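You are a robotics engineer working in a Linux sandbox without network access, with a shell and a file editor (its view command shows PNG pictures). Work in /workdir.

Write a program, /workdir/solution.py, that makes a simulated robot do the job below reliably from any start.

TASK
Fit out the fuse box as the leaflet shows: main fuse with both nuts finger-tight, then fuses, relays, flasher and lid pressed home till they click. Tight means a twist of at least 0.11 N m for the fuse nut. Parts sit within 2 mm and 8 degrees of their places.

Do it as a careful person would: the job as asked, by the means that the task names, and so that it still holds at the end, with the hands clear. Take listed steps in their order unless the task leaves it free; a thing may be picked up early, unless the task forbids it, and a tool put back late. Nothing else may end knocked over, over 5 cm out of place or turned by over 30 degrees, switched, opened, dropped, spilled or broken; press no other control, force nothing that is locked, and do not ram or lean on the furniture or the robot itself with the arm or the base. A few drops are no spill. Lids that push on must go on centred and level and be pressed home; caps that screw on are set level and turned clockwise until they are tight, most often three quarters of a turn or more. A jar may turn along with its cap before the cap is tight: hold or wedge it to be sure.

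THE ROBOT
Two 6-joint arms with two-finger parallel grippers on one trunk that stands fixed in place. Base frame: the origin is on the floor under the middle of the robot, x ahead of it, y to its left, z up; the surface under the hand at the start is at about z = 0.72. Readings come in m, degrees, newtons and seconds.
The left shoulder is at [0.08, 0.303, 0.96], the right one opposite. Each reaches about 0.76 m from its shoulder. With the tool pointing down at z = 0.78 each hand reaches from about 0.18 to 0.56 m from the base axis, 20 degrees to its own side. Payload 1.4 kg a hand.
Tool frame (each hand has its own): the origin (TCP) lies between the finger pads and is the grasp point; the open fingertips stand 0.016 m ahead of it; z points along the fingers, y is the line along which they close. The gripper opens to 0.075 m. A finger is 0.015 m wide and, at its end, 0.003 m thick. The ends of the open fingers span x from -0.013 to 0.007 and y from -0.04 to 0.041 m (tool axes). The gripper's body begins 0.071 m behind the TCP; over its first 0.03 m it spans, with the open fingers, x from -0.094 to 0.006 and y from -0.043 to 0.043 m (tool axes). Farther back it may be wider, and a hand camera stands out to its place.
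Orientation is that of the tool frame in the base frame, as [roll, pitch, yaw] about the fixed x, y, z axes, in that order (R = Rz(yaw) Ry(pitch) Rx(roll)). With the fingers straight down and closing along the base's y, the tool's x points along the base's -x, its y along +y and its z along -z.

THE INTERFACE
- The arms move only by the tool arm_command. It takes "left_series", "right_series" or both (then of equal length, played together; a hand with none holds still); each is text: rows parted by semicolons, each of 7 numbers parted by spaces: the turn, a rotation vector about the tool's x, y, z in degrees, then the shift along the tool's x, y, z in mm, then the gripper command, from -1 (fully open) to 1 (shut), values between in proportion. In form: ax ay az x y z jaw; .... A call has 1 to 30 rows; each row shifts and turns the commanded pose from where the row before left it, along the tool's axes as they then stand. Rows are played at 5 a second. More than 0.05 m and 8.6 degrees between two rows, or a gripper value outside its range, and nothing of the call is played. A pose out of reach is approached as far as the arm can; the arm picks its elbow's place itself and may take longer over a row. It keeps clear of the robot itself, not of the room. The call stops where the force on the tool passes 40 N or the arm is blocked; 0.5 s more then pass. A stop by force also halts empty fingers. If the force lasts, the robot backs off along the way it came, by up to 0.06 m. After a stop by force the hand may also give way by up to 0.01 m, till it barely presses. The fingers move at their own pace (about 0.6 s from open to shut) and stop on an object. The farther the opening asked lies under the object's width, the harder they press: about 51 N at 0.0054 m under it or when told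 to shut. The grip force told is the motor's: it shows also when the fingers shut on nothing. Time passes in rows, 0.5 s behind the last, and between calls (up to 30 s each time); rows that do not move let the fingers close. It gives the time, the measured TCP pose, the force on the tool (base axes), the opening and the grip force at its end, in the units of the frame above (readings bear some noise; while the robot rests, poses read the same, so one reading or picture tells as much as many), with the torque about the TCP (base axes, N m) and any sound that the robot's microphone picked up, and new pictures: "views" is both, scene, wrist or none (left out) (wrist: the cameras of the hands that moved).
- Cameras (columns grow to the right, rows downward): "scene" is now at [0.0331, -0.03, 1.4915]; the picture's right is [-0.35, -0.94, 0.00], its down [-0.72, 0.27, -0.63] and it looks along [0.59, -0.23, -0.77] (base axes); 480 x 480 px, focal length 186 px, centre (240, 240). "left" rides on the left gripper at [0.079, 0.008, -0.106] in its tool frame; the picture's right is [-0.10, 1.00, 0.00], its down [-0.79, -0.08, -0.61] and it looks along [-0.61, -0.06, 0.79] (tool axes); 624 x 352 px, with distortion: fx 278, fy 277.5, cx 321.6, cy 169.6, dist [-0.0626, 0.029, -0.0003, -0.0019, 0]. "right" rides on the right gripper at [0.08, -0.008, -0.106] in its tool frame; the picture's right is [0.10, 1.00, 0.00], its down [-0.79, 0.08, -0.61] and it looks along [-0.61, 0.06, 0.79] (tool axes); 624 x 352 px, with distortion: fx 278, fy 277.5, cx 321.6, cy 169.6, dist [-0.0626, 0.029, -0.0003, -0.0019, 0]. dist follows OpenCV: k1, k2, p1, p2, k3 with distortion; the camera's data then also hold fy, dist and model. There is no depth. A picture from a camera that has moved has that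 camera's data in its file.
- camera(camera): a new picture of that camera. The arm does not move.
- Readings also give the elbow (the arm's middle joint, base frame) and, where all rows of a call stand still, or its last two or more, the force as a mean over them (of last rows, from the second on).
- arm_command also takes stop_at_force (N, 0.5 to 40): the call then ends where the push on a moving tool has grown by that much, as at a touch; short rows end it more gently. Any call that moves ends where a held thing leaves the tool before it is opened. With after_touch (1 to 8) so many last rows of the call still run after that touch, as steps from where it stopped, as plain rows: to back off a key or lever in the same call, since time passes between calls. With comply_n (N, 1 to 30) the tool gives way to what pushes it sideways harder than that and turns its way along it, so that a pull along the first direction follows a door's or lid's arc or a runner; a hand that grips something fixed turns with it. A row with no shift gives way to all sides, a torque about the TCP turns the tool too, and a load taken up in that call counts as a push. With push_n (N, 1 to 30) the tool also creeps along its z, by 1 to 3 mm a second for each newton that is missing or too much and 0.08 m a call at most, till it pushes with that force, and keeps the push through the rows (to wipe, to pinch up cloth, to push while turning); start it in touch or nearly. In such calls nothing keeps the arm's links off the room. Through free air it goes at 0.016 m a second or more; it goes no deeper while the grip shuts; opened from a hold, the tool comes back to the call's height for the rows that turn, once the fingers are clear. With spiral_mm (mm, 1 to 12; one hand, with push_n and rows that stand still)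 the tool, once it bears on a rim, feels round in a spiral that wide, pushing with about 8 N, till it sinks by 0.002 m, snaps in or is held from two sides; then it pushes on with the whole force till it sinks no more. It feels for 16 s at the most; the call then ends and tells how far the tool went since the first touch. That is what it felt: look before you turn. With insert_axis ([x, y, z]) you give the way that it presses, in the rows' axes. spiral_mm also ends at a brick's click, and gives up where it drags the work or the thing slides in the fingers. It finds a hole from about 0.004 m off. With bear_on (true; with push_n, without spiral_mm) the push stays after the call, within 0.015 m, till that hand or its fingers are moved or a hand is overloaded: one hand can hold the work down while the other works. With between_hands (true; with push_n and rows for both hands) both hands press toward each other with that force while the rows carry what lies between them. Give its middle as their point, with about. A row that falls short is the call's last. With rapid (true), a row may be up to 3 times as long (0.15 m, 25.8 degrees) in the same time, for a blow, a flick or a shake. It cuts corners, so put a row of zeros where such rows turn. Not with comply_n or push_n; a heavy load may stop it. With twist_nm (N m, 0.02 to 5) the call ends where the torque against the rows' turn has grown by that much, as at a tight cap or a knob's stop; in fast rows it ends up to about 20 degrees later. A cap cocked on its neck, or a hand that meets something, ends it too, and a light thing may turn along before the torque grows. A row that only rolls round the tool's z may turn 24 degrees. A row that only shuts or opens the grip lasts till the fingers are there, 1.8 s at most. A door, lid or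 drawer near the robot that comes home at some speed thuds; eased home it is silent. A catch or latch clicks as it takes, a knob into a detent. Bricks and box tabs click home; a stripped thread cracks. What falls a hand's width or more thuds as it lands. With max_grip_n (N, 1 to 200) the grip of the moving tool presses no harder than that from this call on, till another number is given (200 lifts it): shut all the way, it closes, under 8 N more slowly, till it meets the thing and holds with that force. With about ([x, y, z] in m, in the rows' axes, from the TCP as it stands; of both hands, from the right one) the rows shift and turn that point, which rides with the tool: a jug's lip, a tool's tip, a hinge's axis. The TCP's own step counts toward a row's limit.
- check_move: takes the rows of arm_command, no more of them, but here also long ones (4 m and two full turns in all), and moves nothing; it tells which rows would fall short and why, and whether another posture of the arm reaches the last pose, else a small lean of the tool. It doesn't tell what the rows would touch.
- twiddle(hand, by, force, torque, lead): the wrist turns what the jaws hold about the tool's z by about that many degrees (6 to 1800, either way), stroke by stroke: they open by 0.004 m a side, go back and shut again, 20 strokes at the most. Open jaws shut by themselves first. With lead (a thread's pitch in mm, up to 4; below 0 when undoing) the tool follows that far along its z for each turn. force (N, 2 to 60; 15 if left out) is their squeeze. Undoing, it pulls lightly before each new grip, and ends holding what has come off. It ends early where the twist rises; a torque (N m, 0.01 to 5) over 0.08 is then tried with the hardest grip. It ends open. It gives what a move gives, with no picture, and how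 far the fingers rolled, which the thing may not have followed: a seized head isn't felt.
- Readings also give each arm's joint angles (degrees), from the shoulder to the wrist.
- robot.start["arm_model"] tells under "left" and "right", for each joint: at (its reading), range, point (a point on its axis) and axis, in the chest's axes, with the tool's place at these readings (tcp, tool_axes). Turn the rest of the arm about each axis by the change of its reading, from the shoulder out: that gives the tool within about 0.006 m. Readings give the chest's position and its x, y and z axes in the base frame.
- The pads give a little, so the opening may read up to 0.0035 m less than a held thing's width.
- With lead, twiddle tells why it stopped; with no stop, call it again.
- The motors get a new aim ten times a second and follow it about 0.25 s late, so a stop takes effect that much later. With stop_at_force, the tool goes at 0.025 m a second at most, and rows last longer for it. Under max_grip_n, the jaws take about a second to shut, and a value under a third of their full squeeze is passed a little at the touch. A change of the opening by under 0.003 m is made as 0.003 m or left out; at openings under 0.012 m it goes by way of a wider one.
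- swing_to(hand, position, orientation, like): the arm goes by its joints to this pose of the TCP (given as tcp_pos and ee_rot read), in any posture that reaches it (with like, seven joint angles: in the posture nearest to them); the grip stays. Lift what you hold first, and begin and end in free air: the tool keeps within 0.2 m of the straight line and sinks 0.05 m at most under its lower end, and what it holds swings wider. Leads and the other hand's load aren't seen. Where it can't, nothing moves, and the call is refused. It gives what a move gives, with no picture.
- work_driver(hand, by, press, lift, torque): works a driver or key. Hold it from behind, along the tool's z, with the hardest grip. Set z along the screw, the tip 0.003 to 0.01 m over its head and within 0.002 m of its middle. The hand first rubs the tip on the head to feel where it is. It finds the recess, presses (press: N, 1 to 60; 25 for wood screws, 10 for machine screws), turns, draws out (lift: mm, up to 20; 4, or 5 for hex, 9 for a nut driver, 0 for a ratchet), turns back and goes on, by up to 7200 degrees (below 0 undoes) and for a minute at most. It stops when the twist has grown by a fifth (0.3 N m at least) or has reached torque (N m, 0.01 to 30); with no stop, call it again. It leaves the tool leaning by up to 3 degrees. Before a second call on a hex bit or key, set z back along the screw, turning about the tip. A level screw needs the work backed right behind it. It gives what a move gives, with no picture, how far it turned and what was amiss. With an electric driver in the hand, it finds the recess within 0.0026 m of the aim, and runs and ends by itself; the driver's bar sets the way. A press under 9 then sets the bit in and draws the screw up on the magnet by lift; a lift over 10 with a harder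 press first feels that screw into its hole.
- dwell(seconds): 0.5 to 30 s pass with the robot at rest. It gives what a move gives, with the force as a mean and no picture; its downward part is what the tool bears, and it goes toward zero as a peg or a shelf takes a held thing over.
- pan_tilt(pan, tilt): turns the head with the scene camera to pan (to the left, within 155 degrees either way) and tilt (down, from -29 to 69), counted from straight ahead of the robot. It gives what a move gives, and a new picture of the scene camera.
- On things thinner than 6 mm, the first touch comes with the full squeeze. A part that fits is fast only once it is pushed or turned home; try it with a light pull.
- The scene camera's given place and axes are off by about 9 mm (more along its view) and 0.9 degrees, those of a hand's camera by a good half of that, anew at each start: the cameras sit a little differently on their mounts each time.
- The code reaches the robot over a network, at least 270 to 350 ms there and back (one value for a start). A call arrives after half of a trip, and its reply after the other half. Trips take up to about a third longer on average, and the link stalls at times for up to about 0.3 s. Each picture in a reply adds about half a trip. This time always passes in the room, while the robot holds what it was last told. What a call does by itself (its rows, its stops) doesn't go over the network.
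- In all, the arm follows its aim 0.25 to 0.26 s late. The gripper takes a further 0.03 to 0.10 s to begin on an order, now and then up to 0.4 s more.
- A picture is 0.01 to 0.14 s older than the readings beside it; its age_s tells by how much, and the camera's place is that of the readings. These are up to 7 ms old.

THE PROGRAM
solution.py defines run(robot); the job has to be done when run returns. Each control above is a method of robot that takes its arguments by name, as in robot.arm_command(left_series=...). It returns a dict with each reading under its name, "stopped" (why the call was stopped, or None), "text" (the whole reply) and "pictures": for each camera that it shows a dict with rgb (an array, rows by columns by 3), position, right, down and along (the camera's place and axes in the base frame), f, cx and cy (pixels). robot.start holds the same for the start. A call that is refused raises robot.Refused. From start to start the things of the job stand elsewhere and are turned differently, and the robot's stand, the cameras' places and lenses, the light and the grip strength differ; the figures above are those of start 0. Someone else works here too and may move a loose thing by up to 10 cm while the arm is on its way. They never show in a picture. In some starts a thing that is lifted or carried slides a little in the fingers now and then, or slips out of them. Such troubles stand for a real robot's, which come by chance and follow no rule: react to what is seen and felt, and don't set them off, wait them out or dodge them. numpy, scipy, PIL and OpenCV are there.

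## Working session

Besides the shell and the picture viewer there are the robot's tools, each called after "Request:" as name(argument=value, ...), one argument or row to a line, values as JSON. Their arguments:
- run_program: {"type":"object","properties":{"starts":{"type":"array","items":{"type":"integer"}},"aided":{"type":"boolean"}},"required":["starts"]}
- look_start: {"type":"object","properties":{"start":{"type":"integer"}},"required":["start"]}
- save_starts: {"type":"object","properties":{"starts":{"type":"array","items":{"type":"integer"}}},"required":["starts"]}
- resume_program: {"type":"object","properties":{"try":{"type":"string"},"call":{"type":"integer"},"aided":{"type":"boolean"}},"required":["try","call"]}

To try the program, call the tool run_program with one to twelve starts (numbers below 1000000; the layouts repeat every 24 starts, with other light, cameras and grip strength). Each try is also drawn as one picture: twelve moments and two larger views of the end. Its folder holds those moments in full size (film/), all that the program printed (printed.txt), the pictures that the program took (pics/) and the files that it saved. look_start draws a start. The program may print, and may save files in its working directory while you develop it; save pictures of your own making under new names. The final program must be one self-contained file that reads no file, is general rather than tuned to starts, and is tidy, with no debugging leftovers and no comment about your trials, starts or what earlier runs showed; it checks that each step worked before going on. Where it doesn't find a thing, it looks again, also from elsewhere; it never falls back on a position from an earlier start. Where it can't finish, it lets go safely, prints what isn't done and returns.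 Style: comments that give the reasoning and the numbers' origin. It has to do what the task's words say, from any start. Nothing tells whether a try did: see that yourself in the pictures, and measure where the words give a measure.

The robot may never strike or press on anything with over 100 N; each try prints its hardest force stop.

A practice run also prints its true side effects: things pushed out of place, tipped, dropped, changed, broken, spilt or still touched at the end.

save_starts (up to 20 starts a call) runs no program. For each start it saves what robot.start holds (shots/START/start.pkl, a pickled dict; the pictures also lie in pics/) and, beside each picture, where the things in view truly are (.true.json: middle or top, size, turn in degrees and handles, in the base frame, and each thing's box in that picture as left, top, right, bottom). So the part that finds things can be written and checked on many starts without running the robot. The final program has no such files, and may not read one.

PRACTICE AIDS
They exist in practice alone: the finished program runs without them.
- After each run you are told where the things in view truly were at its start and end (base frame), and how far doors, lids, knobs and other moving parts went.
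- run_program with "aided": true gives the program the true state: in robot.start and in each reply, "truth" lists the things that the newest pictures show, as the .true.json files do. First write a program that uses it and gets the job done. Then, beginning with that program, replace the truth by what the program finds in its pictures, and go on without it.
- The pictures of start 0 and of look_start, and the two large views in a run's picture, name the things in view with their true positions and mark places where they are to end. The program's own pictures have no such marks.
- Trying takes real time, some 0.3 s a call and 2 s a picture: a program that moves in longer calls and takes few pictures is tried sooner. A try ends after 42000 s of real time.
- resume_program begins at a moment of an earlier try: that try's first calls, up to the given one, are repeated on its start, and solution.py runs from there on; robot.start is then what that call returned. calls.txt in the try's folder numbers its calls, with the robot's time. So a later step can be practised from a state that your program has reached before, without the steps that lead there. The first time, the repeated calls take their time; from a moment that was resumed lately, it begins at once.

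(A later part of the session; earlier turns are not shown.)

Request:
run_program(
  starts=[45,47,50,52,54,56,65,66],
)

```text
start 45: the program ran to its end; ended at 5436 s after 2696 calls; force stops 1, the hardest at 40 N; side effects: none; picture: runs/048_start45/film.png
truly, at the start (base frame, m): main fuse middle [0.245, -0.103, 0.726], turned 138.0 degrees; ten amp fuse middle [0.323, -0.217, 0.722], turned -110.0 degrees; fifteen amp fuse middle [0.572, -0.157, 0.722], turned 148.0 degrees; twenty amp fuse middle [0.33, -0.066, 0.722], turned -176.0 degrees; ten amp fuse middle [0.334, -0.272, 0.722], turned 93.0 degrees; thirty amp fuse middle [0.599, -0.344, 0.722], turned 105.0 degrees; fifteen amp fuse middle [0.55, -0.291, 0.722], turned 166.0 degrees; five amp fuse middle [0.628, -0.198, 0.722], turned -41.0 degrees; twenty amp fuse middle [0.263, -0.348, 0.722], turned -1.0 degrees; horn relay middle [0.261, -0.489, 0.734], turned 178.0 degrees; fan relay middle [0.532, -0.561, 0.734], turned -86.0 degrees; pump relay middle [0.277, -0.188, 0.734], turned 168.0 degrees; flasher unit middle [0.553, -0.208, 0.734], turned 100.0 degrees; cartridge fuse middle [0.476, -0.558, 0.726], turned 39.0 degrees; cartridge fuse middle [0.577, -0.405, 0.726], turned 149.0 degrees; fuse nut middle [0.671, -0.138, 0.725], turned -115.0 degrees
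truly, at the end (base frame, m): main fuse middle [0.454, -0.181, 0.757], turned -98.0 degrees; ten amp fuse middle [0.419, -0.121, 0.751], turned 81.0 degrees; fifteen amp fuse middle [0.425, -0.082, 0.751], turned 81.0 degrees; twenty amp fuse middle [0.406, -0.2, 0.751], turned 81.0 degrees; ten amp fuse middle [0.428, -0.062, 0.751], turned 81.0 degrees; thirty amp fuse middle [0.416, -0.141, 0.751], turned 81.0 degrees; fifteen amp fuse middle [0.413, -0.161, 0.751], turned 81.0 degrees; five amp fuse middle [0.41, -0.181, 0.751], turned 81.0 degrees; twenty amp fuse middle [0.422, -0.102, 0.751], turned 81.0 degrees; horn relay middle [0.514, -0.076, 0.755], turned -99.0 degrees; fan relay middle [0.507, -0.122, 0.755], turned -99.0 degrees; pump relay middle [0.5, -0.169, 0.755], turned -99.0 degrees; flasher unit middle [0.493, -0.214, 0.756], turned 82.0 degrees; cartridge fuse middle [0.473, -0.065, 0.747], turned -99.0 degrees; cartridge fuse middle [0.467, -0.103, 0.747], turned 81.0 degrees; fuse nut middle [0.458, -0.156, 0.758], turned -66.0 degrees
The fuse box is fitted out.

start 47: the program ran to its end; ended at 7531 s after 3638 calls; force stops 0; side effects: none; picture: runs/048_start47/film.png
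truly, at the start (base frame, m): main fuse middle [0.301, 0.059, 0.726], turned -132.0 degrees; ten amp fuse middle [0.478, -0.374, 0.739], turned 13.0 degrees; fifteen amp fuse middle [0.396, -0.464, 0.722], turned 49.0 degrees; ten amp fuse middle [0.669, -0.123, 0.722], turned -98.0 degrees; thirty amp fuse middle [0.368, -0.101, 0.722], turned -70.0 degrees; fifteen amp fuse middle [0.276, -0.352, 0.722], turned -159.0 degrees; five amp fuse middle [0.46, -0.199, 0.722], turned 135.0 degrees; twenty amp fuse middle [0.534, -0.159, 0.729], turned -144.0 degrees; horn relay middle [0.29, -0.131, 0.734], turned -68.0 degrees; fan relay middle [0.585, -0.166, 0.734], turned -179.0 degrees; pump relay middle [0.595, -0.054, 0.734], turned 87.0 degrees; flasher unit middle [0.356, -0.293, 0.734], turned -135.0 degrees; cartridge fuse middle [0.421, -0.359, 0.726], turned 124.0 degrees; cartridge fuse middle [0.716, -0.182, 0.726], turned -158.0 degrees; fuse nut middle [0.554, 0.089, 0.725], turned -52.0 degrees; fuse nut middle [0.298, 0.256, 0.725], turned -174.0 degrees
truly, at the end (base frame, m): main fuse middle [0.484, -0.101, 0.757], turned -77.0 degrees; ten amp fuse middle [0.429, -0.059, 0.751], turned 103.0 degrees; fifteen amp fuse middle [0.438, -0.098, 0.751], turned 103.0 degrees; twenty amp fuse middle [0.447, -0.137, 0.751], turned 103.0 degrees; ten amp fuse middle [0.416, -0.001, 0.751], turned -77.0 degrees; thirty amp fuse middle [0.434, -0.078, 0.751], turned 103.0 degrees; fifteen amp fuse middle [0.42, -0.02, 0.751], turned -77.0 degrees; five amp fuse middle [0.443, -0.118, 0.751], turned 103.0 degrees; twenty amp fuse middle [0.424, -0.04, 0.751], turned 103.0 degrees; horn relay middle [0.5, 0.019, 0.755], turned -77.0 degrees; fan relay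 middle [0.511, -0.027, 0.755], turned -77.0 degrees; pump relay middle [0.522, -0.072, 0.755], turned -77.0 degrees; flasher unit middle [0.532, -0.117, 0.756], turned 102.0 degrees; cartridge fuse middle [0.458, 0.013, 0.747], turned -76.0 degrees; cartridge fuse middle [0.466, -0.024, 0.747], turned -77.0 degrees; fuse nut middle [0.478, -0.076, 0.758], turned -168.0 degrees
The fuse box is fitted out.

start 50: the program ran to its end; ended at 5268 s after 2605 calls; force stops 1, the hardest at 40 N; side effects: none; picture: runs/048_start50/film.png
truly, at the start (base frame, m): main fuse middle [0.479, 0.305, 0.726], turned 67.0 degrees; ten amp fuse middle [0.57, -0.134, 0.722], turned -86.0 degrees; fifteen amp fuse middle [0.3, -0.262, 0.722], turned -134.0 degrees; twenty amp fuse middle [0.609, 0.004, 0.722], turned -73.0 degrees; ten amp fuse middle [0.336, -0.318, 0.722], turned 149.0 degrees; thirty amp fuse middle [0.398, 0.034, 0.722], turned -42.0 degrees; fifteen amp fuse middle [0.304, -0.055, 0.722], turned 6.0 degrees; five amp fuse middle [0.341, -0.098, 0.722], turned 133.0 degrees; twenty amp fuse middle [0.389, -0.133, 0.722], turned 143.0 degrees; horn relay middle [0.531, -0.439, 0.734], turned 36.0 degrees; fan relay middle [0.243, -0.285, 0.734], turned 75.0 degrees; pump relay middle [0.274, -0.203, 0.734], turned 77.0 degrees; flasher unit middle [0.485, -0.127, 0.734], turned -113.0 degrees; cartridge fuse middle [0.389, -0.018, 0.726], turned -27.0 degrees; cartridge fuse middle [0.61, -0.046, 0.726], turned 123.0 degrees; fuse nut middle [0.274, 0.115, 0.725], turned 129.0 degrees
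truly, at the end (base frame, m): main fuse middle [0.498, -0.041, 0.757], turned -102.0 degrees; ten amp fuse middle [0.477, 0.079, 0.751], turned 79.0 degrees; fifteen amp fuse middle [0.458, -0.019, 0.751], turned -101.0 degrees; twenty amp fuse middle [0.449, -0.058, 0.751], turned 79.0 degrees; ten amp fuse middle [0.465, 0.02, 0.751], turned -101.0 degrees; thirty amp fuse middle [0.461, 0.001, 0.751], turned -101.0 degrees; fifteen amp fuse middle [0.473, 0.06, 0.751], turned -101.0 degrees; five amp fuse middle [0.454, -0.039, 0.751], turned 79.0 degrees; twenty amp fuse middle [0.469, 0.04, 0.751], turned -101.0 degrees; horn relay middle [0.562, 0.062, 0.755], turned -101.0 degrees; fan relay middle [0.553, 0.016, 0.755], turned -101.0 degrees; pump relay middle [0.544, -0.03, 0.755], turned -101.0 degrees; flasher unit middle [0.535, -0.075, 0.756], turned 80.0 degrees; cartridge fuse middle [0.521, 0.075, 0.747], turned -101.0 degrees; cartridge fuse middle [0.513, 0.037, 0.747], turned -100.0 degrees; fuse nut middle [0.493, -0.065, 0.758], turned 96.0 degrees
The fuse box is fitted out.

start 52: the program ran to its end; ended at 5278 s after 2653 calls; force stops 0; side effects: none; picture: runs/048_start52/film.png
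truly, at the start (base frame, m): main fuse middle [0.287, 0.334, 0.726], turned -20.0 degrees; ten amp fuse middle [0.289, 0.04, 0.722], turned 79.0 degrees; twenty amp fuse middle [0.66, -0.144, 0.722], turned 133.0 degrees; ten amp fuse middle [0.537, -0.106, 0.722], turned -80.0 degrees; thirty amp fuse middle [0.365, 0.134, 0.722], turned 130.0 degrees; fifteen amp fuse middle [0.318, -0.234, 0.722], turned 129.0 degrees; five amp fuse middle [0.415, -0.37, 0.722], turned 156.0 degrees; twenty amp fuse middle [0.305, -0.176, 0.722], turned 99.0 degrees; horn relay middle [0.579, -0.269, 0.734], turned 42.0 degrees; fan relay middle [0.307, -0.102, 0.734], turned -176.0 degrees; pump relay middle [0.483, -0.43, 0.734], turned -65.0 degrees; flasher unit middle [0.609, 0.039, 0.734], turned 100.0 degrees; cartridge fuse middle [0.57, -0.022, 0.726], turned 63.0 degrees; cartridge fuse middle [0.35, -0.008, 0.726], turned 149.0 degrees; fuse nut middle [0.372, 0.244, 0.725], turned -70.0 degrees; fuse nut middle [0.394, 0.195, 0.725], turned 91.0 degrees
truly, at the end (base frame, m): main fuse middle [0.469, -0.002, 0.757], turned -100.0 degrees; ten amp fuse middle [0.444, 0.117, 0.751], turned -100.0 degrees; fifteen amp fuse middle [0.428, 0.018, 0.751], turned -99.0 degrees; twenty amp fuse middle [0.421, -0.021, 0.751], turned 81.0 degrees; ten amp fuse middle [0.435, 0.057, 0.751], turned -99.0 degrees; thirty amp fuse middle [0.431, 0.038, 0.751], turned 81.0 degrees; fifteen amp fuse middle [0.441, 0.097, 0.751], turned -99.0 degrees; five amp fuse middle [0.425, -0.002, 0.751], turned -99.0 degrees; twenty amp fuse middle [0.438, 0.077, 0.751], turned -99.0 degrees; horn relay middle [0.53, 0.102, 0.755], turned -100.0 degrees; fan relay middle [0.522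, 0.056, 0.755], turned -99.0 degrees; pump relay middle [0.515, 0.009, 0.755], turned -99.0 degrees; flasher unit middle [0.507, -0.036, 0.756], turned -101.0 degrees; cartridge fuse middle [0.488, 0.113, 0.747], turned 81.0 degrees; cartridge fuse middle [0.482, 0.076, 0.747], turned 82.0 degrees; fuse nut middle [0.465, -0.027, 0.758], turned -3.0 degrees
The fuse box is fitted out.

start 54: the program ran to its end; ended at 5293 s after 2478 calls; force stops 0; side effects: none; picture: runs/048_start54/film.png
truly, at the start (base frame, m): main fuse middle [0.308, 0.297, 0.726], turned 177.0 degrees; fifteen amp fuse middle [0.624, -0.208, 0.722], turned -118.0 degrees; twenty amp fuse middle [0.632, 0.095, 0.722], turned 103.0 degrees; ten amp fuse middle [0.297, -0.085, 0.722], turned -36.0 degrees; thirty amp fuse middle [0.565, -0.24, 0.722], turned -7.0 degrees; fifteen amp fuse middle [0.643, -0.113, 0.722], turned -107.0 degrees; five amp fuse middle [0.523, 0.022, 0.722], turned -38.0 degrees; twenty amp fuse middle [0.275, 0.063, 0.722], turned 8.0 degrees; horn relay middle [0.37, -0.259, 0.734], turned 6.0 degrees; fan relay middle [0.258, 0.113, 0.734], turned -31.0 degrees; pump relay middle [0.619, -0.274, 0.734], turned -111.0 degrees; flasher unit middle [0.24, 0.009, 0.734], turned -146.0 degrees; cartridge fuse middle [0.567, 0.046, 0.726], turned -84.0 degrees; cartridge fuse middle [0.46, -0.259, 0.726], turned -179.0 degrees; fuse nut middle [0.54, 0.162, 0.725], turned 129.0 degrees; fuse nut middle [0.291, 0.238, 0.725], turned 128.0 degrees
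truly, at the end (base frame, m): main fuse middle [0.448, 0.105, 0.757], turned 97.0 degrees; ten amp fuse middle [0.391, 0.211, 0.751], turned -83.0 degrees; fifteen amp fuse middle [0.393, 0.191, 0.751], turned -83.0 degrees; twenty amp fuse middle [0.408, 0.072, 0.751], turned 97.0 degrees; ten amp fuse middle [0.398, 0.152, 0.751], turned 97.0 degrees; thirty amp fuse middle [0.4, 0.132, 0.751], turned 97.0 degrees; fifteen amp fuse middle [0.403, 0.112, 0.751], turned 97.0 degrees; five amp fuse middle [0.406, 0.092, 0.751], turned 97.0 degrees; twenty amp fuse middle [0.396, 0.172, 0.751], turned -83.0 degrees; horn relay middle [0.477, 0.222, 0.755], turned -83.0 degrees; fan relay middle [0.483, 0.176, 0.755], turned -83.0 degrees; pump relay middle [0.489, 0.129, 0.755], turned -83.0 degrees; flasher unit middle [0.495, 0.084, 0.756], turned 100.0 degrees; cartridge fuse middle [0.434, 0.221, 0.747], turned 97.0 degrees; cartridge fuse middle [0.438, 0.183, 0.747], turned 98.0 degrees; fuse nut middle [0.445, 0.13, 0.758], turned 6.0 degrees
The fuse box is fitted out.

start 56: the program ran to its end; ended at 5542 s after 2668 calls; force stops 0; side effects: none; picture: runs/048_start56/film.png
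truly, at the start (base frame, m): main fuse middle [0.453, 0.252, 0.726], turned 51.0 degrees; ten amp fuse middle [0.664, -0.14, 0.722], turned -14.0 degrees; fifteen amp fuse middle [0.55, -0.239, 0.728], turned -9.0 degrees; twenty amp fuse middle [0.63, -0.333, 0.722], turned 144.0 degrees; ten amp fuse middle [0.374, -0.255, 0.722], turned 21.0 degrees; thirty amp fuse middle [0.463, -0.236, 0.726], turned -99.0 degrees; fifteen amp fuse middle [0.447, -0.598, 0.722], turned -151.0 degrees; twenty amp fuse middle [0.629, -0.48, 0.722], turned -106.0 degrees; horn relay middle [0.414, -0.531, 0.734], turned 82.0 degrees; fan relay middle [0.318, -0.123, 0.734], turned 78.0 degrees; pump relay middle [0.598, -0.54, 0.734], turned -150.0 degrees; flasher unit middle [0.367, -0.133, 0.734], turned 107.0 degrees; cartridge fuse middle [0.274, -0.373, 0.726], turned 37.0 degrees; cartridge fuse middle [0.646, -0.181, 0.726], turned -6.0 degrees; fuse nut middle [0.49, 0.046, 0.725], turned 114.0 degrees; fuse nut middle [0.374, -0.086, 0.725], turned 9.0 degrees
truly, at the end (base frame, m): main fuse middle [0.507, -0.164, 0.757], turned -98.0 degrees; ten amp fuse middle [0.472, -0.104, 0.751], turned 81.0 degrees; ten amp fuse middle [0.481, -0.045, 0.751], turned 81.0 degrees; thirty amp fuse middle [0.469, -0.124, 0.751], turned 81.0 degrees; fifteen amp fuse middle [0.479, -0.065, 0.751], turned 81.0 degrees; twenty amp fuse middle [0.475, -0.085, 0.751], turned 81.0 degrees; horn relay middle [0.568, -0.059, 0.755], turned -99.0 degrees; fan relay middle [0.56, -0.106, 0.755], turned -100.0 degrees; flasher unit middle [0.545, -0.197, 0.756], turned -100.0 degrees; fuse box lid middle [0.514, -0.121, 0.772], turned 81.0 degrees; fuse block middle [0.483, -0.375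, 0.728], turned -99.0 degrees; short lead boot middle [0.549, 0.542, 0.728], turned 171.0 degrees; long lead boot middle [0.587, 0.482, 0.728], turned -9.0 degrees
The fuse box is fitted out.

start 65: the program ran to its end; ended at 5349 s after 2608 calls; force stops 1, the hardest at 40 N; side effects: none; picture: runs/048_start65/film.png
truly, at the start (base frame, m): main fuse middle [0.294, 0.214, 0.726], turned 113.0 degrees; ten amp fuse middle [0.285, -0.235, 0.722], turned -101.0 degrees; twenty amp fuse middle [0.373, -0.473, 0.722], turned -36.0 degrees; ten amp fuse middle [0.203, -0.179, 0.722], turned -51.0 degrees; thirty amp fuse middle [0.356, -0.044, 0.722], turned 75.0 degrees; fifteen amp fuse middle [0.533, -0.312, 0.722], turned 21.0 degrees; five amp fuse middle [0.404, 0.153, 0.722], turned -18.0 degrees; twenty amp fuse middle [0.548, -0.147, 0.722], turned 10.0 degrees; horn relay middle [0.371, -0.407, 0.734], turned 69.0 degrees; fan relay middle [0.607, -0.028, 0.734], turned -65.0 degrees; pump relay middle [0.481, -0.414, 0.734], turned -13.0 degrees; flasher unit middle [0.552, -0.236, 0.734], turned -59.0 degrees; cartridge fuse middle [0.598, -0.126, 0.726], turned 62.0 degrees; cartridge fuse middle [0.252, -0.176, 0.726], turned 37.0 degrees; fuse nut middle [0.415, 0.277, 0.725], turned 112.0 degrees; fuse nut middle [0.311, 0.045, 0.725], turned 58.0 degrees
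truly, at the end (base frame, m): main fuse middle [0.456, -0.052, 0.757], turned 78.0 degrees; ten amp fuse middle [0.425, 0.01, 0.752], turned -103.0 degrees; fifteen amp fuse middle [0.435, 0.049, 0.751], turned -103.0 degrees; twenty amp fuse middle [0.43, 0.03, 0.751], turned -103.0 degrees; ten amp fuse middle [0.439, 0.069, 0.751], turned -103.0 degrees; thirty amp fuse middle [0.421, -0.009, 0.751], turned 77.0 degrees; fifteen amp fuse middle [0.417, -0.029, 0.751], turned 77.0 degrees; five amp fuse middle [0.413, -0.048, 0.751], turned 77.0 degrees; twenty amp fuse middle [0.408, -0.068, 0.751], turned 77.0 degrees; horn relay middle [0.524, 0.05, 0.755], turned -103.0 degrees; fan relay middle [0.513, 0.004, 0.755], turned -103.0 degrees; pump relay middle [0.503, -0.042, 0.755], turned -103.0 degrees; flasher unit middle [0.493, -0.087, 0.756], turned 77.0 degrees; cartridge fuse middle [0.483, 0.063, 0.747], turned -103.0 degrees; cartridge fuse middle [0.474, 0.026, 0.747], turned -103.0 degrees; fuse nut middle [0.462, -0.027, 0.758], turned -1.0 degrees
The fuse box is fitted out.

start 66: the program ran to its end; ended at 9229 s after 4252 calls; force stops 0; side effects: none; picture: runs/048_start66/film.png
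truly, at the start (base frame, m): main fuse middle [0.247, 0.086, 0.726], turned 18.0 degrees; ten amp fuse middle [0.69, 0.167, 0.722], turned 16.0 degrees; fifteen amp fuse middle [0.655, 0.092, 0.722], turned 23.0 degrees; twenty amp fuse middle [0.729, 0.094, 0.722], turned -153.0 degrees; ten amp fuse middle [0.72, -0.011, 0.722], turned -135.0 degrees; thirty amp fuse middle [0.505, 0.116, 0.727], turned -50.0 degrees; fifteen amp fuse middle [0.507, 0.097, 0.722], turned 60.0 degrees; five amp fuse middle [0.339, -0.009, 0.722], turned 12.0 degrees; twenty amp fuse middle [0.364, -0.083, 0.722], turned -170.0 degrees; horn relay middle [0.613, 0.202, 0.734], turned -125.0 degrees; fan relay middle [0.277, 0.04, 0.734], turned -108.0 degrees; pump relay middle [0.509, 0.248, 0.734], turned 11.0 degrees; flasher unit middle [0.353, 0.078, 0.734], turned -55.0 degrees; cartridge fuse middle [0.441, -0.114, 0.726], turned -134.0 degrees; cartridge fuse middle [0.692, 0.018, 0.726], turned 86.0 degrees; fuse nut middle [0.373, 0.038, 0.725], turned 146.0 degrees
truly, at the end (base frame, m): main fuse middle [0.426, 0.16, 0.757], turned -60.0 degrees; ten amp fuse middle [0.361, 0.184, 0.751], turned -60.0 degrees; fifteen amp fuse middle [0.381, 0.149, 0.751], turned -60.0 degrees; twenty amp fuse middle [0.351, 0.201, 0.751], turned -60.0 degrees; ten amp fuse middle [0.33, 0.236, 0.751], turned -60.0 degrees; thirty amp fuse middle [0.371, 0.167, 0.751], turned -60.0 degrees; fifteen amp fuse middle [0.34, 0.218, 0.751], turned -60.0 degrees; five amp fuse middle [0.391, 0.132, 0.751], turned -60.0 degrees; twenty amp fuse middle [0.368, -0.088, 0.722], turned 4.0 degrees; horn relay middle [0.406, 0.279, 0.756], turned -60.0 degrees; fan relay middle [0.429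, 0.239, 0.755], turned -60.0 degrees; pump relay middle [0.453, 0.199, 0.755], turned -60.0 degrees; flasher unit middle [0.476, 0.159, 0.756], turned -60.0 degrees; cartridge fuse middle [0.441, -0.114, 0.726], turned -134.0 degrees; cartridge fuse middle [0.386, 0.229, 0.747], turned 120.0 degrees; fuse nut middle [0.438, 0.139, 0.758], turned 126.0 degrees
The 30 A cartridge was not found.
The 20 A fuse of slot 8 was not found.
The 30 A cartridge was not found.
The 20 A fuse of slot 8 was not found.
Not done: 30 A cartridge, 20 A fuse of slot 8, lid
```

```bash
cd /workdir && tools/st 048; for s in 45 50 65; do grep -n "force" runs/048_start$s/trace.txt | grep -v "grip" | cut -c1-330 | head -3; done
```

```text
== start45 t=5426: survey rZ/X-15 MAIN@286; lZ/Y0 layZ rZ/Y0 NUTL@660; rZ/Y50 [665 v230 !out of right arm's reach] found(0.79 Z) rZ/Y50 layZ rZ/X0 NUTR@1032; rX/Y15 layX lX/Y0 30C@1142; rX/Y-20 layX lX/Y0 40C@1258; r-Y/X-20 lay-Y l-Y/X0 HORN@1354; r-Y/X30 lay-Y l-Y/X0 [1428 v439 !fan is held wrong way round] lay-X found(0.80 -Y) l-Y/X0 FAN@1544; r-Y/X-20 lay-Y l-Y/X0 PUMP@1644; rX/Y15 layX lX/Y0 FLASHER@1747; rY/X0 layY lY/X0 B1@1851; rY/X30 layY lY/X0 B2@1946; rY/X-20 layY lY/X0 B3@2048; rY/X0 layY lY/X0 B4@2145; rY/X-20 layY lY/X0 B5@2244; rY/X15 layY lY/X0 B6@2342; rY/Z40 layY found(0.82 Y) lY/X12 B7@2496; lY/X0 B8@2565; lZ/Y30 layZ rZ/X0 LID@2665;
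== start47 t=7520: survey drag(40c 75) found(0.96 X) rZ/X0 MAIN@317; lZ/Y0 layZ rZ/Y0 NUTL@816; lZ/Y30 [823 v241 !nutR or block is not where it was] found(0.78 Z) lZ/X30 layZ rZ/X0 NUTR@1329; rX/Y0 layX rX/Y0 30C@1419; rX/Z30 layX [1448 v406 !right arm was stopped: stopped in row 6 (right hand): held t] found(0.96 X) lX/Y0 40C@1538; r-Y/X0 HORN@1614; r-Y/Z-20 lay-Y l-Y/X0 FAN@1725; r-Y/Z30 lay-Y l-Y/X0 PUMP@1831; rY/X0 layY lY/X0 FLASHER@1930; rY/Z40t25 layY [1952 v545 !right arm was stopped: out of reach] layY [1958 v545 !right arm was stopped: out of reach]+ layY [1971 v545 !right arm was stopped: out of reach]+ layY [1983 v545 !right arm was stopped: out of reach] layY [1990 v545 !right arm was stopped: out of reach] layY [1996 v545 !right arm was stopped: out of reach] layY [2002 v545 !right arm was stopped: out of reach] layY [2008 v545 !right arm was stopped: out of reach] layY [2014 v545 !right arm was stopped: out of reach] layY [2026 v545 !right arm was stopped: out of reach]++ layY [2043 v545 !right arm was stopped: out of reach] layY [2050 v545 !right arm was stopped: out of reach] layY [2057 v545 !right arm was stopped: out of reach] layY [2063 v545 !right arm was stopped: out of reach] layY [2069 v545 !right arm was stopped: out of reach] layY [2075 v545 !right arm was stopped: out of reach] layY [2081 v545 !right arm was stopped: out of reach] layY [2087 v545 !right arm was stopped: out of reach] layY [2093 v545 !right arm was stopped: out of reach] layY [2099 v545 !right arm was stopped: out of reach] layY [2105 v545 !right arm was stopped: out of reach] layY [2111 v545 !right arm was stopped: out of reach] layY [2117 v545 !right arm was stopped: out of reach] layY [2123 v545 !right arm was stopped: out of reach] layY [2129 v545 !right arm was stopped: out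 of reach] layY [2
== start50 t=5258: survey drag(b8 20) found(0.84 Y) rY/Z30 layY lZ/X0 layZ rZ/X20 MAIN@382; lZ/Y30 NUTL@829; rZ/X10 NUTR@1281; rX/Y0 30C@1366; rX/Y30 layX rX/Y0 40C@1480; r-Y/X12 HORN@1556; r-Y/X0 FAN@1647; r-Y/X0 PUMP@1714; rY/Z30 layY found(0.83 Y) lY/X0 FLASHER@1846; rY/X30 [1854 v661 !b1 or block is not where it was] found(0.94 Y) rY/X30 layY rY/X0 B1@1970; lY/X0 layY rY/X0 B2@2071; rY/X12 B3@2149; rY/X12 B4@2215; rY/X0 B5@2303; rY/X0 B6@2375; lY/X12 B7@2448; lY/X0 B8@2511; lZ/Y30 LID@2580;
== start52 t=5268: survey lZ/Y20 MAIN@294; lZ/Y0 NUTL@750; lZ/X-15 NUTR@1156; lX/Y30 layX rX/Y0 [1194 v372 !30c or block is not where it was] found(0.95 X) rX/Z-20 layX rX/Y0 [1270 v384 !left hand missed 30c] layX found(0.75 X) rX/Y0 lX/Y0 rX/Y0 30C@1382; lX/Y0 layX rX/Y0 40C@1475; r-Y/X12 HORN@1547; l-Y/X0 lay-Y r-Y/X0 FAN@1650; r-Y/X0 PUMP@1721; lY/X30t-12 layY found(0.65 X) lX/Y0 FLASHER@1853; lY/X0 layY rY/X0 B1@1949; rY/X12 B2@2015; rY/X0 B3@2080; rY/Z15 layY rY/X0 B4@2176; lY/X0 B5@2250; rY/X-30 B6@2315; rY/X0 B7@2432; rY/Z40 layY [2455 v738 !right arm was stopped: out of reach] layY [2465 v738 !right arm was stopped: out of reach]+ found(0.63 Y) lY/X0 B8@2562; lZ/X10 LID@2618;
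== start54 t=5283: survey drag(b7 15) found(0.88 Y) lZ/X0 MAIN@466; lZ/X15 layZ lZ/Y0 NUTL@758; rY/X40 layZ found(0.63 Y) rY/X40 layZ found(0.77 Z) lZ/X10 NUTR@1109; lX/Y30 layX rX/Y0 30C@1206; rX/Y0 40C@1280; r-Y/X0 HORN@1352; r-Y/X-15 FAN@1432; r-Y/X-15 PUMP@1520; lY/X-20 layY rY/X0 FLASHER@1615; lY/X50 layY rY/X0 B1@1714; rY/X30 layY rY/X0 B2@1820; lY/X-20 layY rY/X0 B3@1904; rY/X0 B4@1977; rY/X15 layY rY/X0 B5@2076; rY/X50 layY rY/X0 B6@2174; rY/Z15t12 layY found(0.83 Y) rY/X0 B7@2290; lY/X50 layY rY/X0 B8@2391; lZ/X0 LID@2453;
== start56 t=5531: survey lZ/X0 layZ rZ/X0 MAIN@457; rZ/Y0 NUTL@710; lZ/X0 [720 v212 !out of left arm's reach] found(0.72 Z) lZ/X0 layZ rZ/Y0 NUTR@1058; rX/Y0 layX lX/Y0 30C@1158; rX/Z30 layX lX/Y0 40C@1269; r-Y/X0 lay-Y l-Y/X0 HORN@1362; r-Y/X0 lay-Y l-Y/X0 FAN@1469; r-Y/X50 lay-Y l-Y/X0 PUMP@1567; lY/X-15 [1599 v433 !flasher is held wrong way round] layY found(0.67 -Y) l-Y/X0 FLASHER@1702; rY/X0 layY lY/X0 B1@1795; rY/X0 layY lY/X0 B2@1898; rY/Z30 layY lY/X0 B3@2012; rY/Z40t-25 layY found(0.89 Y) lY/X0 B4@2141; rY/Z15 layY lY/X0 B5@2228; rY/Z0t12 [2240 v602 !out of right arm's reach] found(0.94 Y) drag(b6 30) found(0.92 Y) rY/X15 layY lY/X0 B6@2376; rY/X0 layY lY/X0 B7@2469; rY/X30 layY lY/X0 B8@2561; lZ/X30 layZ rZ/X10 LID@2643;
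== start65 t=5338: survey lZ/X0 layZ rZ/X0 MAIN@310; lZ/X20 NUTL@601; rZ/X0 NUTR@910; rX/Z30 layX rX/Y0 30C@1003; rX/Y-20 layX rX/Y0 40C@1129; r-Y/X0 HORN@1204; l-Y/X50 lay-Y r-Y/X0 FAN@1298; r-Y/X0 PUMP@1400; rY/X15 layY lY/X0 FLASHER@1506; lY/Z-37 layY rY/X0 B1@1603; rY/X0 B2@1674; rY/X0 layY rY/X0 B3@1759; rY/X0 [1798 v548 !left hand missed b4] layY found(0.88 Y) rY/X0 B4@1911; lY/X0 B5@2087; rY/X15 layY lY/X0 B6@2316; lY/X0 layY lY/X0 B7@2417; rY/X15 layY lY/X0 B8@2531; lZ/Y20 LID@2584;
== start66 t=9204: survey NO 30c NO b8 drag(40c 70) found(0.94 X) lY/Z30t12 layY found(0.84 Y) drag(b3 100) found(0.82 Y) lX/Y40 drag(b4 50) found(0.82 Y) drag(b4 40) found(0.85 Y) lZ/X-15 MAIN@736; lZ/Y0 NUTL@1036; lZ/X-37 layZ lZ/X0 NUTR@1549; NOTFOUND lX/Y40 lX/Y40 layX rX/Y0 rX/Y0 40C@2084; l-Y/X40 lay-Y r-Y/X0 HORN@2240; l-Y/X0 lay-Y r-Y/X0 FAN@2344; l-Y/X0 lay-Y r-Y/X0 PUMP@2453; rX/Y12 [2458 v772 !flasher or block is not where it was] found(0.78 X) rX/Y12 [2517 v783 !out of left arm's reach] lay-Y found(0.80 Y) rY/X0 [2554 v791 !flasher or block is not where it was] found(0.84 Y) rY/X0 FLASHER@2658; lY/Z40 layY rY/X-15 B1@2780; rY/X0 B2@2868; lY/X40 layY rY/X0 [2894 v879 !b3 or block is not where it was] found(0.92 Y) rY/X0 B3@3000; lY/X40 layY rY/X0 B4@3112; lY/X30 layY rY/X0 B5@3215; lY/Z50 layY found(0.85 Y) rY/X0 B6@3351; lY/X0 layY rY/X0 [3386 v996 !b7 or block is not where it was] found(0.52 Y) rY/X0 B7@3486; NOTFOUND NOTFOUND NOTFOUND
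2363:2363 4860.9 6611/217 send r tip [ 638.15 -192.89  729.83] q [  5.47  65.9   63.49  19.28  65.71 -34.41] F [-2.25 -0.45  2.22] M [ 0.   -0.06 -0.04] op 0.011 55.7 stopped in row 1 (right hand): the force on the tool passed its limit at 40 N (the readings are from after the stop); the commanded pose is now the measured one st
1551:1551 3311.1 4533/215 send l tip [565.18  62.57 764.78] q [26.2  59.4  63.9  30.4  97.43 11.01] F [-5.28  1.87 25.29] M [-0.13 -0.16 -0.03] op 0.027 59.1 stopped in row 8 (left hand): the force on the tool passed its limit at 40 N (the readings are from after the stop); the commanded pose is now the measured one heard: snap 
998:998 2268.6 3061/135 send l tip [482.74  66.5  751.73] q [28.21 59.31 63.41 48.61 91.58 18.6 ] F [-0.2  0.3  5.4] M [ 0.03 -0.08  0.  ] op 0.013 53.8 stopped in row 7 (left hand): the force on the tool passed its limit at 40 N (the readings are from after the stop); the commanded pose is now the measured one heard: snap stops
```

View /workdir/runs/048_start66/film.png

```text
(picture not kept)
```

```bash
cd /workdir && cat src/s6_find.py
```

```text
# ---------------------------------------------------------------- finding the parts

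# Large parts first, so that their pins do not pass for small ones; those that look alike compete.
SEARCH_ORDER = (("lid",), ("main", "relay", "flasher"), ("cartridge",), ("blade",), ("nut",))


def local_peaks(values, radius, least):
    """The rows and columns of the local maxima, highest first."""
    top = cv2.dilate(values, np.ones((2 * radius + 1,) * 2))
    places = np.argwhere((values == top) & (values > least))
    return places[np.argsort(-values[tuple(places.T)])]


def is_black(T, views):
    """Whether the top of a relay-sized thing is black (0.6 of the bench's brightness or less) or grey (0.9 or more)."""
    top = T[:3, 3] + grid(*[np.arange(-8, 9, 2) * MM] * 2, 12 * MM)
    return bool(np.median([view.colour(view.project(top), "shade") for view in views]) < -0.14)


def gleam(kind, T, views):
    """How much a thing looks like bare steel, from 0 to 1: in places as bright as the bench, in others half as bright."""
    spots = apply(T, 0.9 * kind.shape.skin[kind.colour][0])[None]
    dull, bright = np.mean([np.percentile(view.colour(view.project(spots), "shade"), (5, 85)) for view in views], 0)
    return np.clip([(bright + 0.17) / 0.12, 0.4 + (bright - dull) / 0.6], 0, 1).prod()


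class Finder(Room):
    def paint(self, view, wanted=None):
        """Works out the colours of a picture.  Known things that share a part's colour count as unseen."""
        def clear_of(T, *bodies):
            return view.outside([apply(T, fill(cuboid(body.corners.min(0), body.corners.max(0)), 0.05)) for body in bodies], 1)

        lid = self.parts[-1]
        view.free = view.free * clear_of(np.eye(4), PLATE) * (1 - clear_of(self.box, BENCH))
        if self.leaflet is not None:
            view.free = view.free * clear_of(self.leaflet, brick((-4, -225, 0), (60, 225, 330), None))
        case, block = clear_of(self.box, CASE, LEDGE, *BOLTS, *POSTS), clear_of(self.block, BLOCK)
        bench = 1 - clear_of(self.box, brick((-280, -500, -29), (190, 300, -28), None))
        classify(view, bench * view.free * case * block > 0, clear_of(self.box, FLANGES) == 0)
        haze = 1 if lid.T is None or lid is wanted else clear_of(lid.T, lid.kind.shape.solids[1])
        for colour, seen in ("dark", case * block), ("neutral", case * haze), ("black", case), ("warm", block):
            view.colours[colour][seen == 0] = 128

    def level(self, points):
        """Height of whatever lies under the points, loose things aside."""
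        height = np.full(np.shape(points)[:-1], self.bench)
        for body in FLANGES, *BOLTS, CASE, BLOCK:
            flat = apply(inv(self.block if body is BLOCK else self.box), points)[..., :2]
            low, high = body.corners.min(0), body.corners.max(0)
            height[((flat > low[:2]) & (flat < high[:2])).all(-1)] = self.box[2, 3] + high[2]
        return height

    def rested(self, kind, T):
        """The poses T, raised or lowered until the part bears on what is under it."""
        points = kind.shape.edges[0, ::3] @ T[:, :3, :3].transpose(0, 2, 1)
        heights = (self.level(T[:, None, :3, 3] + 0.85 * points) - points[..., 2]).max(1)
        return poses(np.c_[T[:, :2, 3], heights], T[:, :3, :3])

    def unhidden(self, view, point, without=()):
        """A mask of the pixels in which no known thing stands between the camera and `point`."""
        bodies = []
        for S, half in self.solids([self.parts[-1], *without]):        # the lid is clear
            here, eye = apply(inv(S), [point, view.centre])
            k = (np.abs(here) - half).argmax()        # the face that parts the body from the point
            if 0 < abs(here[k]) - half[k] < 0.08 and eye[k] * np.sign(here[k]) < half[k] and half.max() < 0.15:
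                bodies.append(apply(S, fill(cuboid(-half, half), 0.05)))
        return view.outside(bodies, 1)

    def showing(self, views, point, size, count=3):
        """The views that show a thing of this size at `point` best: whole, near and steep."""
        spots, ranked, clear = cuboid((-size, -size, 0), (size, size, size / 2))[None], [], []
        for view in views:
            ray, share = view.centre - point, view.sample(view.project(point + 1.3 * spots), view.free).mean()
            if ray @ view.T[:3, 2] < 0 and share > 0.6:
                ranked.append((ray @ ray / ray[2] / share ** 4, view))
        for rank, view in sorted(ranked, key=lambda item: item[0])[:2 * count]:
            mask = self.unhidden(view, point)
            share = view.sample(view.project(point + 0.6 * spots), mask).mean()
            if share > 0.3:
                clear.append((rank / share ** 4, view, mask))
        clear.sort(key=lambda item: item[0])
        return [view.masked(mask) for rank, view, mask in clear[:count] if rank < 2.5 * clear[0][0]]

    def find_leaflet(self, views):
        """The leaflet's foot is a long white strip."""
        for view in views:
            self.paint(view)
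        cell = 2 * MM
        xs, ys = np.arange(0.1, 0.34, cell), np.arange(-0.4, 0.5, cell)
        paper = evidence(views, apply(self.box, grid(xs, ys, -BOX_HEIGHT)), "neutral")

        def draw(yaw):
            x, y, _ = np.moveaxis(apply(turn(z=-yaw), grid(np.arange(-30, 31) * cell, np.arange(-125, 126) * cell)), -1, 0)
            return np.where((x > 0) & (np.abs(y) < 0.21), 1, -1).astype(np.float32) * (np.abs(x) < 0.016) * (np.abs(y) < 0.245)

        _, yaw, row, column = best_matches(paper, draw, np.arange(-10, 10.1, 0.5) * DEG)[0]
        self.leaflet = self.box @ shift(xs[row], ys[column], -BOX_HEIGHT) @ turn(z=yaw) @ LEAFLET_LEAN

    def block_astray(self, view):
        """Whether a painted view shows wood where the block should not be."""
        around = apply(self.block, grid(*[np.arange(-0.22, 0.22, 4 * MM)] * 2, BLOCK.corners[:, 2].max()))
        wood = evidence([view.masked(view.outside([apply(self.block, fill(BLOCK.corners, 0.05))]))], around, "wood")
        return (cv2.erode(wood, np.ones((3, 3))) > 0.3).sum() > 8        # more than any brown part makes

    def find_block(self):
        """The block is loose, so it may have been moved."""
        views = self.pictures([(apply(self.block, (0, y, 0)), -UP) for y in (-0.06, 0.06)], 0.28)
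        for view in views:
            self.paint(view)
        cell = 2 * MM
        xs, ys = np.arange(-0.3, 0.3, cell), np.arange(-0.56, 0.0, cell)
        wood = evidence(views, apply(self.box, grid(xs, ys, BLOCK.corners[:, 2].max())), "wood")

        def draw(yaw):
            beyond = (np.abs(apply(turn(z=-yaw), grid(*[np.arange(-78, 79) * cell] * 2))) - BLOCK.corners.max(0))[..., :2].max(-1)
            return (-np.sign(beyond) * (beyond < 0.015)).astype(np.float32)

        _, yaw, row, column = best_matches(wood, draw, np.arange(-90, 90, 2) * DEG)[0]
        T = self.box @ shift(xs[row], ys[column]) @ turn(z=yaw)
        self.block = fit_edges(Shape([BLOCK], False), T, views, np.array([3, 3, 0.1, 0.1, 0.1, 2]) * U6)[0]

    def fit_resting(self, kind, up, point, views):
        """The pose near `point` at which a part that lies with `up` upward best explains the views."""
        score = functools.partial(agreement, kind.shape, views=views)
        x, y, yaw = combinations(point[0] + np.array([-3, 3]) * MM, point[1] + np.array([-3, 3]) * MM, np.arange(0, 360, 15) * DEG)
        T = kind.resting(up, x, y, yaw, self.level(point))
        if kind.name == "flasher":        # it may have rolled
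            T = np.concatenate([T @ turn(z=roll * DEG) for roll in (0, 45, 90, 135)])
        T = evolve(score, T, np.array([2, 2, 0, 0, 0, 8]) * U6)
        around = self.level(point + cuboid((-1, -1, 0), (1, 1, 0)) * kind.shape.high.max() * 1.3)
        level = self.sharpen(kind, T, views, [2, 2, 0.1, 0.1, 0.1, 8])
        if kind.name == "lid" or np.ptp(around) < 1 * MM:
            return level
        T = evolve(score, T[None], np.array([3, 3, 0, 14, 14, 8]) * U6, 7, mend=functools.partial(self.rested, kind))
        leaning = self.sharpen(kind, T, views, [2, 2, 0.7, 5, 5, 8])
        return leaning if leaning[0] > level[0] - 0.03 else level

    def sharpen(self, kind, T, views, spread):
        """Draws the pose onto the edges; returns how well it then fits, and the pose."""
        sharp, _ = fit_edges(kind.shape, T, views, spread * U6, reach=6 if kind.name == "lid" else 3)
        before, after = overlap(kind.shape, T, views), overlap(kind.shape, sharp, views)
        return (after, sharp) if after > before - 0.12 else (before, T)

    def candidates(self, kind, views, ground, any_face):
        """Scores, poses and views of the likeliest parts of a kind that lie on the points `ground`."""
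        points = ground + (0, 0, kind.resting(kind.ups[0], 0, 0, 0.0, 0)[2, 3] + 1 * MM)
        plane = evidence(views, points, kind.colour)
        if kind.name == "lid":        # its dark handle lies in the middle of a haze
            plane = np.minimum(plane, 3 * cv2.blur(evidence(views, points, "haze"), (45, 45)))
        width = np.prod(kind.half) ** (1 / 3) / np.linalg.norm(points[1, 0] - points[0, 0])
        blobs = cv2.GaussianBlur(plane.clip(0), (0, 0), 0.6 * width) - cv2.GaussianBlur(plane.clip(0), (0, 0), 1.5 * width)
        peaks = [point for point in points[tuple(local_peaks(blobs, int(1.5 * width), 0.08).T)] if not self.occupied(point)]
        options = []
        for point in peaks[:9 if kind.colour in ("neutral", "dark") else 5]:
            seen = self.showing(views, point, kind.half.max())
            if seen:
                fits = [self.fit_resting(kind, kind.ups[0], point, seen)]
                if 0.2 < fits[0][0] < 0.6 and kind.colour not in ("neutral", "dark") or any_face:
                    ups = kind.ups[1:-1 if kind.name == "blade" and point[2] < self.bench + 0.015 else None]        # it stands only in a slot
                    fits += [(score - 0.1, T) for up in ups for score, T in [self.fit_resting(kind, up, point, seen)]]
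                    log('faces', kind.name, np.array([(s, crispness(kind.shape, T, seen)) for s, T in fits]).ravel())  #DBG
                score, T = max(fits, key=lambda fit: fit[0] * crispness(kind.shape, fit[1], seen) ** 2)
                options.append((score * gleam(kind, T, seen) if kind.name == "nut" else score, T, seen))
        return [option for option in options if self.possible(kind, option[1])]

    def possible(self, kind, T):
        """Black things may pass for the lid's handle, but then the lid would be inside a fixture."""
        points = apply(shift(z=6 * MM) @ T, kind.shape.edges[0]).astype(np.float32)
        return kind.name != "lid" or clearances(np.eye(4)[None], points, 0 * points[:, 0], self.solids(self.parts))[0] > -5 * MM

    def occupied(self, point):
        bodies = [bounds(body, part.T) for part in self.parts if part.T is not None for body in part.kind.shape.solids]
        return any(np.all(np.abs(apply(inv(S), point)) < half + 3 * MM) for S, half in bodies + [bounds(post, self.box) for post in POSTS])

    def detect(self, views, least, any_face=False):
        """Places those parts that are missing and that the views show with a score over `least`."""
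        for view in views:
            self.paint(view)
        ground = apply(self.box, grid(np.arange(-0.32, 0.32, 2 * MM), np.arange(-0.56, 0.52, 2 * MM)))
        ground[..., 2] = self.level(ground)
        for names in SEARCH_ORDER:
            missing = [part for part in self.parts if part.T is None and part.kind.name in names]
            options = [(*option, kind) for kind in dict.fromkeys(part.kind for part in missing) for option in self.candidates(kind, views, ground, any_face)]
            for score, T, seen, kind in sorted(options, key=lambda option: -option[0]):
                part = next((part for part in missing if part.T is None and part.kind is kind and part.black in (None, is_black(T, seen))), None)
                if score > 0.15: log('cand', kind.colour, kind.name, '%.2f' % score, apply(inv(self.box), T[:3, 3]) / MM, part is not None and not self.occupied(T[:3, 3]))  #DBG
                if part is not None and score > least and not self.occupied(T[:3, 3]):
                    part.T = read_print(kind, T, views, self.bodies(self.parts[-1:]))
                    part.score = score  #DBG
            if missing and "lid" in names:
                for view in views:
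                    self.paint(view)

    def survey(self, step=0.0):
        """Views of the whole bench around the box; `step` shifts them."""
        places = [(x, y) for x in (-0.22, -0.11, 0.0, 0.1, 0.19) for y in (0.27, 0.1, -0.07, -0.24, -0.41)] + [(-0.08, 0.44), (0.1, 0.44)]
        return self.pictures([(apply(self.box, (x - step / 2, y + step, -BOX_HEIGHT)), -UP) for x, y in places], 0.26)

    def close_looks(self, parts):
        """Near views of parts; of those with print on their head, from both ends."""
        return self.pictures([(part.T[:3, 3], unit(-UP + side * part.T[:3, 2] * (1, 1, 0))) for part in parts
                              if part.kind.name != "lid" for side in ((0.8, -0.8) if part.kind.name in PRINTED else (0,))], 0.17)

    def confirm(self, views, any_face):
        """Takes near views of all that might be a missing part, and places those that hold up."""
        for view in views:
            self.paint(view)
        if any(map(self.block_astray, views)):
            self.find_block()
        for _ in range(2):
            missing = [part for part in self.parts if part.T is None]
            self.detect(views, 0.15, any_face)
            guessed = [part for part in missing if part.T is not None]
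            if guessed:
                views += self.close_looks(guessed)
                for part in guessed:
                    part.T = None
                self.detect(views, 0.33, any_face)
            if not guessed or all(part.T is not None for part in missing):
                break

    def search(self, wanted, near=None):
        """Finds the wanted parts: first around the point `near`, then all over the bench."""
        if near is not None:
            spots = near * (1, 1, 0) + self.bench * UP + np.array([(-0.05, 0, 0), (0.05, 0.04, 0), (0.05, -0.04, 0)])
            self.confirm(self.pictures([(spot, -UP) for spot in spots], 0.24), True)
        for step in (0.0, 0.08, -0.05):
            if any(part.T is None for part in wanted):
                views = self.survey(step)
                if self.leaflet is None:
                    self.find_leaflet(views)
                for part in self.parts:        # one may have been moved, or taken for another
                    part.T = part.T if part.fitted else None
                self.confirm(views, near is not None or step != 0)
        for part in wanted: log('FOUND', part.name, *(() if part.T is None else ('%.2f' % part.score, part.T[:3, 3], part.T[2, :3])))  #DBG

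    def search_again(self, part):
        near, part.T = None if part.T is None else part.T[:3, 3], None
        self.search([part], near)

    def locate(self, part, view, read=True):
        """Corrects a lying part's pose by a near view.  Returns False if that shows it is not there."""
        kind, turning = part.kind, 3 if part.kind.name == "flasher" else 7        # a round thing looks alike from all sides
        self.paint(view, part)
        view = view.masked(self.unhidden(view, part.T[:3, 3], [part]))
        shown = view.sample(view.project(apply(part.T, kind.opaque.edges[:1])), view.free).mean()
        T = evolve(functools.partial(agreement, kind.shape, views=[view]), part.T[None], np.array([2.5, 2.5, 0.5, 0, 0, turning]) * U6)
        score, T = self.sharpen(kind, T, [view], [2, 2, 0.7, 0.5, 0.5, turning])
        T = slide(T, part.T, view, np.array([2, 2, 0.7]))
        better = crispness(kind.shape, T, [view]) > 0.9 * crispness(kind.shape, part.T, [view])
        log('locate', part.name, '%.2f shown %.2f' % (score, shown), better, (T - part.T)[:3, 3] / MM, rotvec(T[:3, :3] @ part.T[:3, :3].T) / DEG); shot(view, [(kind.shape, T)], 'loc %.2f %.2f %d' % (score, shown, better))  #DBG
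        if better and score > (0.25 if shown > 0.8 else 0.45):
            part.T = read_print(kind, T, [view], self.bodies([part, self.parts[-1]])) if read else T
        return score > 0.25 or shown < 0.6

    def trace_held(self, kind, T, views, sideways, depth):
        """The pose of a held part as the last view has it.  It is sought within 6 mm along the tool's x, and
        `sideways` mm along its y; `depth` tells how likely it is to be off along z, compared with x."""
        view, bare = copy.copy(views[-1]), [copy.copy(view) for view in views]
        fingers = [(Solid(corners / MM, None), hand.tool()) for hand in self.hands for corners in finger_solids(hand.opening + 1.5 * MM)]
        for other in bare:
            other.T, other.free = view.T, view.outside([])
        self.paint(view)
        view = view.masked(view.outside([apply(S, body.corners) for body, S in fingers], 2))
        steps = grid(np.arange(-6, 6.1, 0.25), np.linspace(-sideways, sideways, int(6 * sideways) + 1)).reshape(-1, 3)
        options = poses(T[:3, 3] + steps @ view.tool[:3, :3].T * MM, T[:3, :3])
        score = match_edges(kind.opaque, T, bare, fingers, options[:, :3, 3] - T[:3, 3]) - 0.08 * np.log(1 + (steps ** 2).sum(1))
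        if kind.colour not in ("neutral", "dark"):
            area, right, wrong = coverage(kind.shape, options, [view])[:, 0]
            score += 6 * (right - wrong) / area
        seen = slide(options[score.argmax()], T, view, np.array([1, min(sideways / 3, 1), depth]), view.tool[:3, :3])
        log('held', view.hand.side, '%.2f' % score.max(), (seen - T)[:3, 3] @ view.tool[:3, :3] / MM); shot(bare[-1], [(kind.opaque, seen)], 'hand'); keep_held(view, kind, T, self)  #DBG
        return seen

    def in_hand(self, hand, T):
        """Goes to the pose T, and sees whether the held part has slid.  A picture from a little to the
        side tells its edges from those of the things behind it."""
        aside = T @ poses(cuboid((5, 5, 0), (-5, -5, 0)) * MM, np.eye(3))
        self.travel(hand, hand.solve(aside[np.nan_to_num(hand.postures(aside, STRETCHED)[:, 2]).argmax()]))
        kind, first = hand.load.kind, self.look(hand)
        hand.go(T)
        view = self.look(hand)
        hand.check_load()
        seen = self.trace_held(kind, view.tool @ hand.grip, [first, view], 0.7, 0.6)
        hand.grip = inv(view.tool) @ (read_print(kind, seen, [view]) if kind.name == "flasher" else seen)
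        hand.grip[1, 3] = np.clip(hand.grip[1, 3], -0.7 * MM, 0.7 * MM)        # the fingers centre it

    def box_in(self, view):
        """The box's pose as a picture has it, or else as the last one had it."""
        hand, covers = view.hand, [(part.kind, part.T) for part in self.parts if part.fitted]
        if hand.load is not None:
            covers.append((hand.load.kind, view.tool @ hand.grip))
        box = sight_box(view, self.box, [apply(inv(self.box) @ T, body.corners) for kind, T in covers
                                         for body in kind.shape.solids[:1 if kind.name == "lid" else None]])     # the lid is clear
        log('box', *(() if box is None else (view.marks[0], between(self.box, box) / U6)))  #DBG
        hand.box = hand.box if box is None else box
        return hand.box
```

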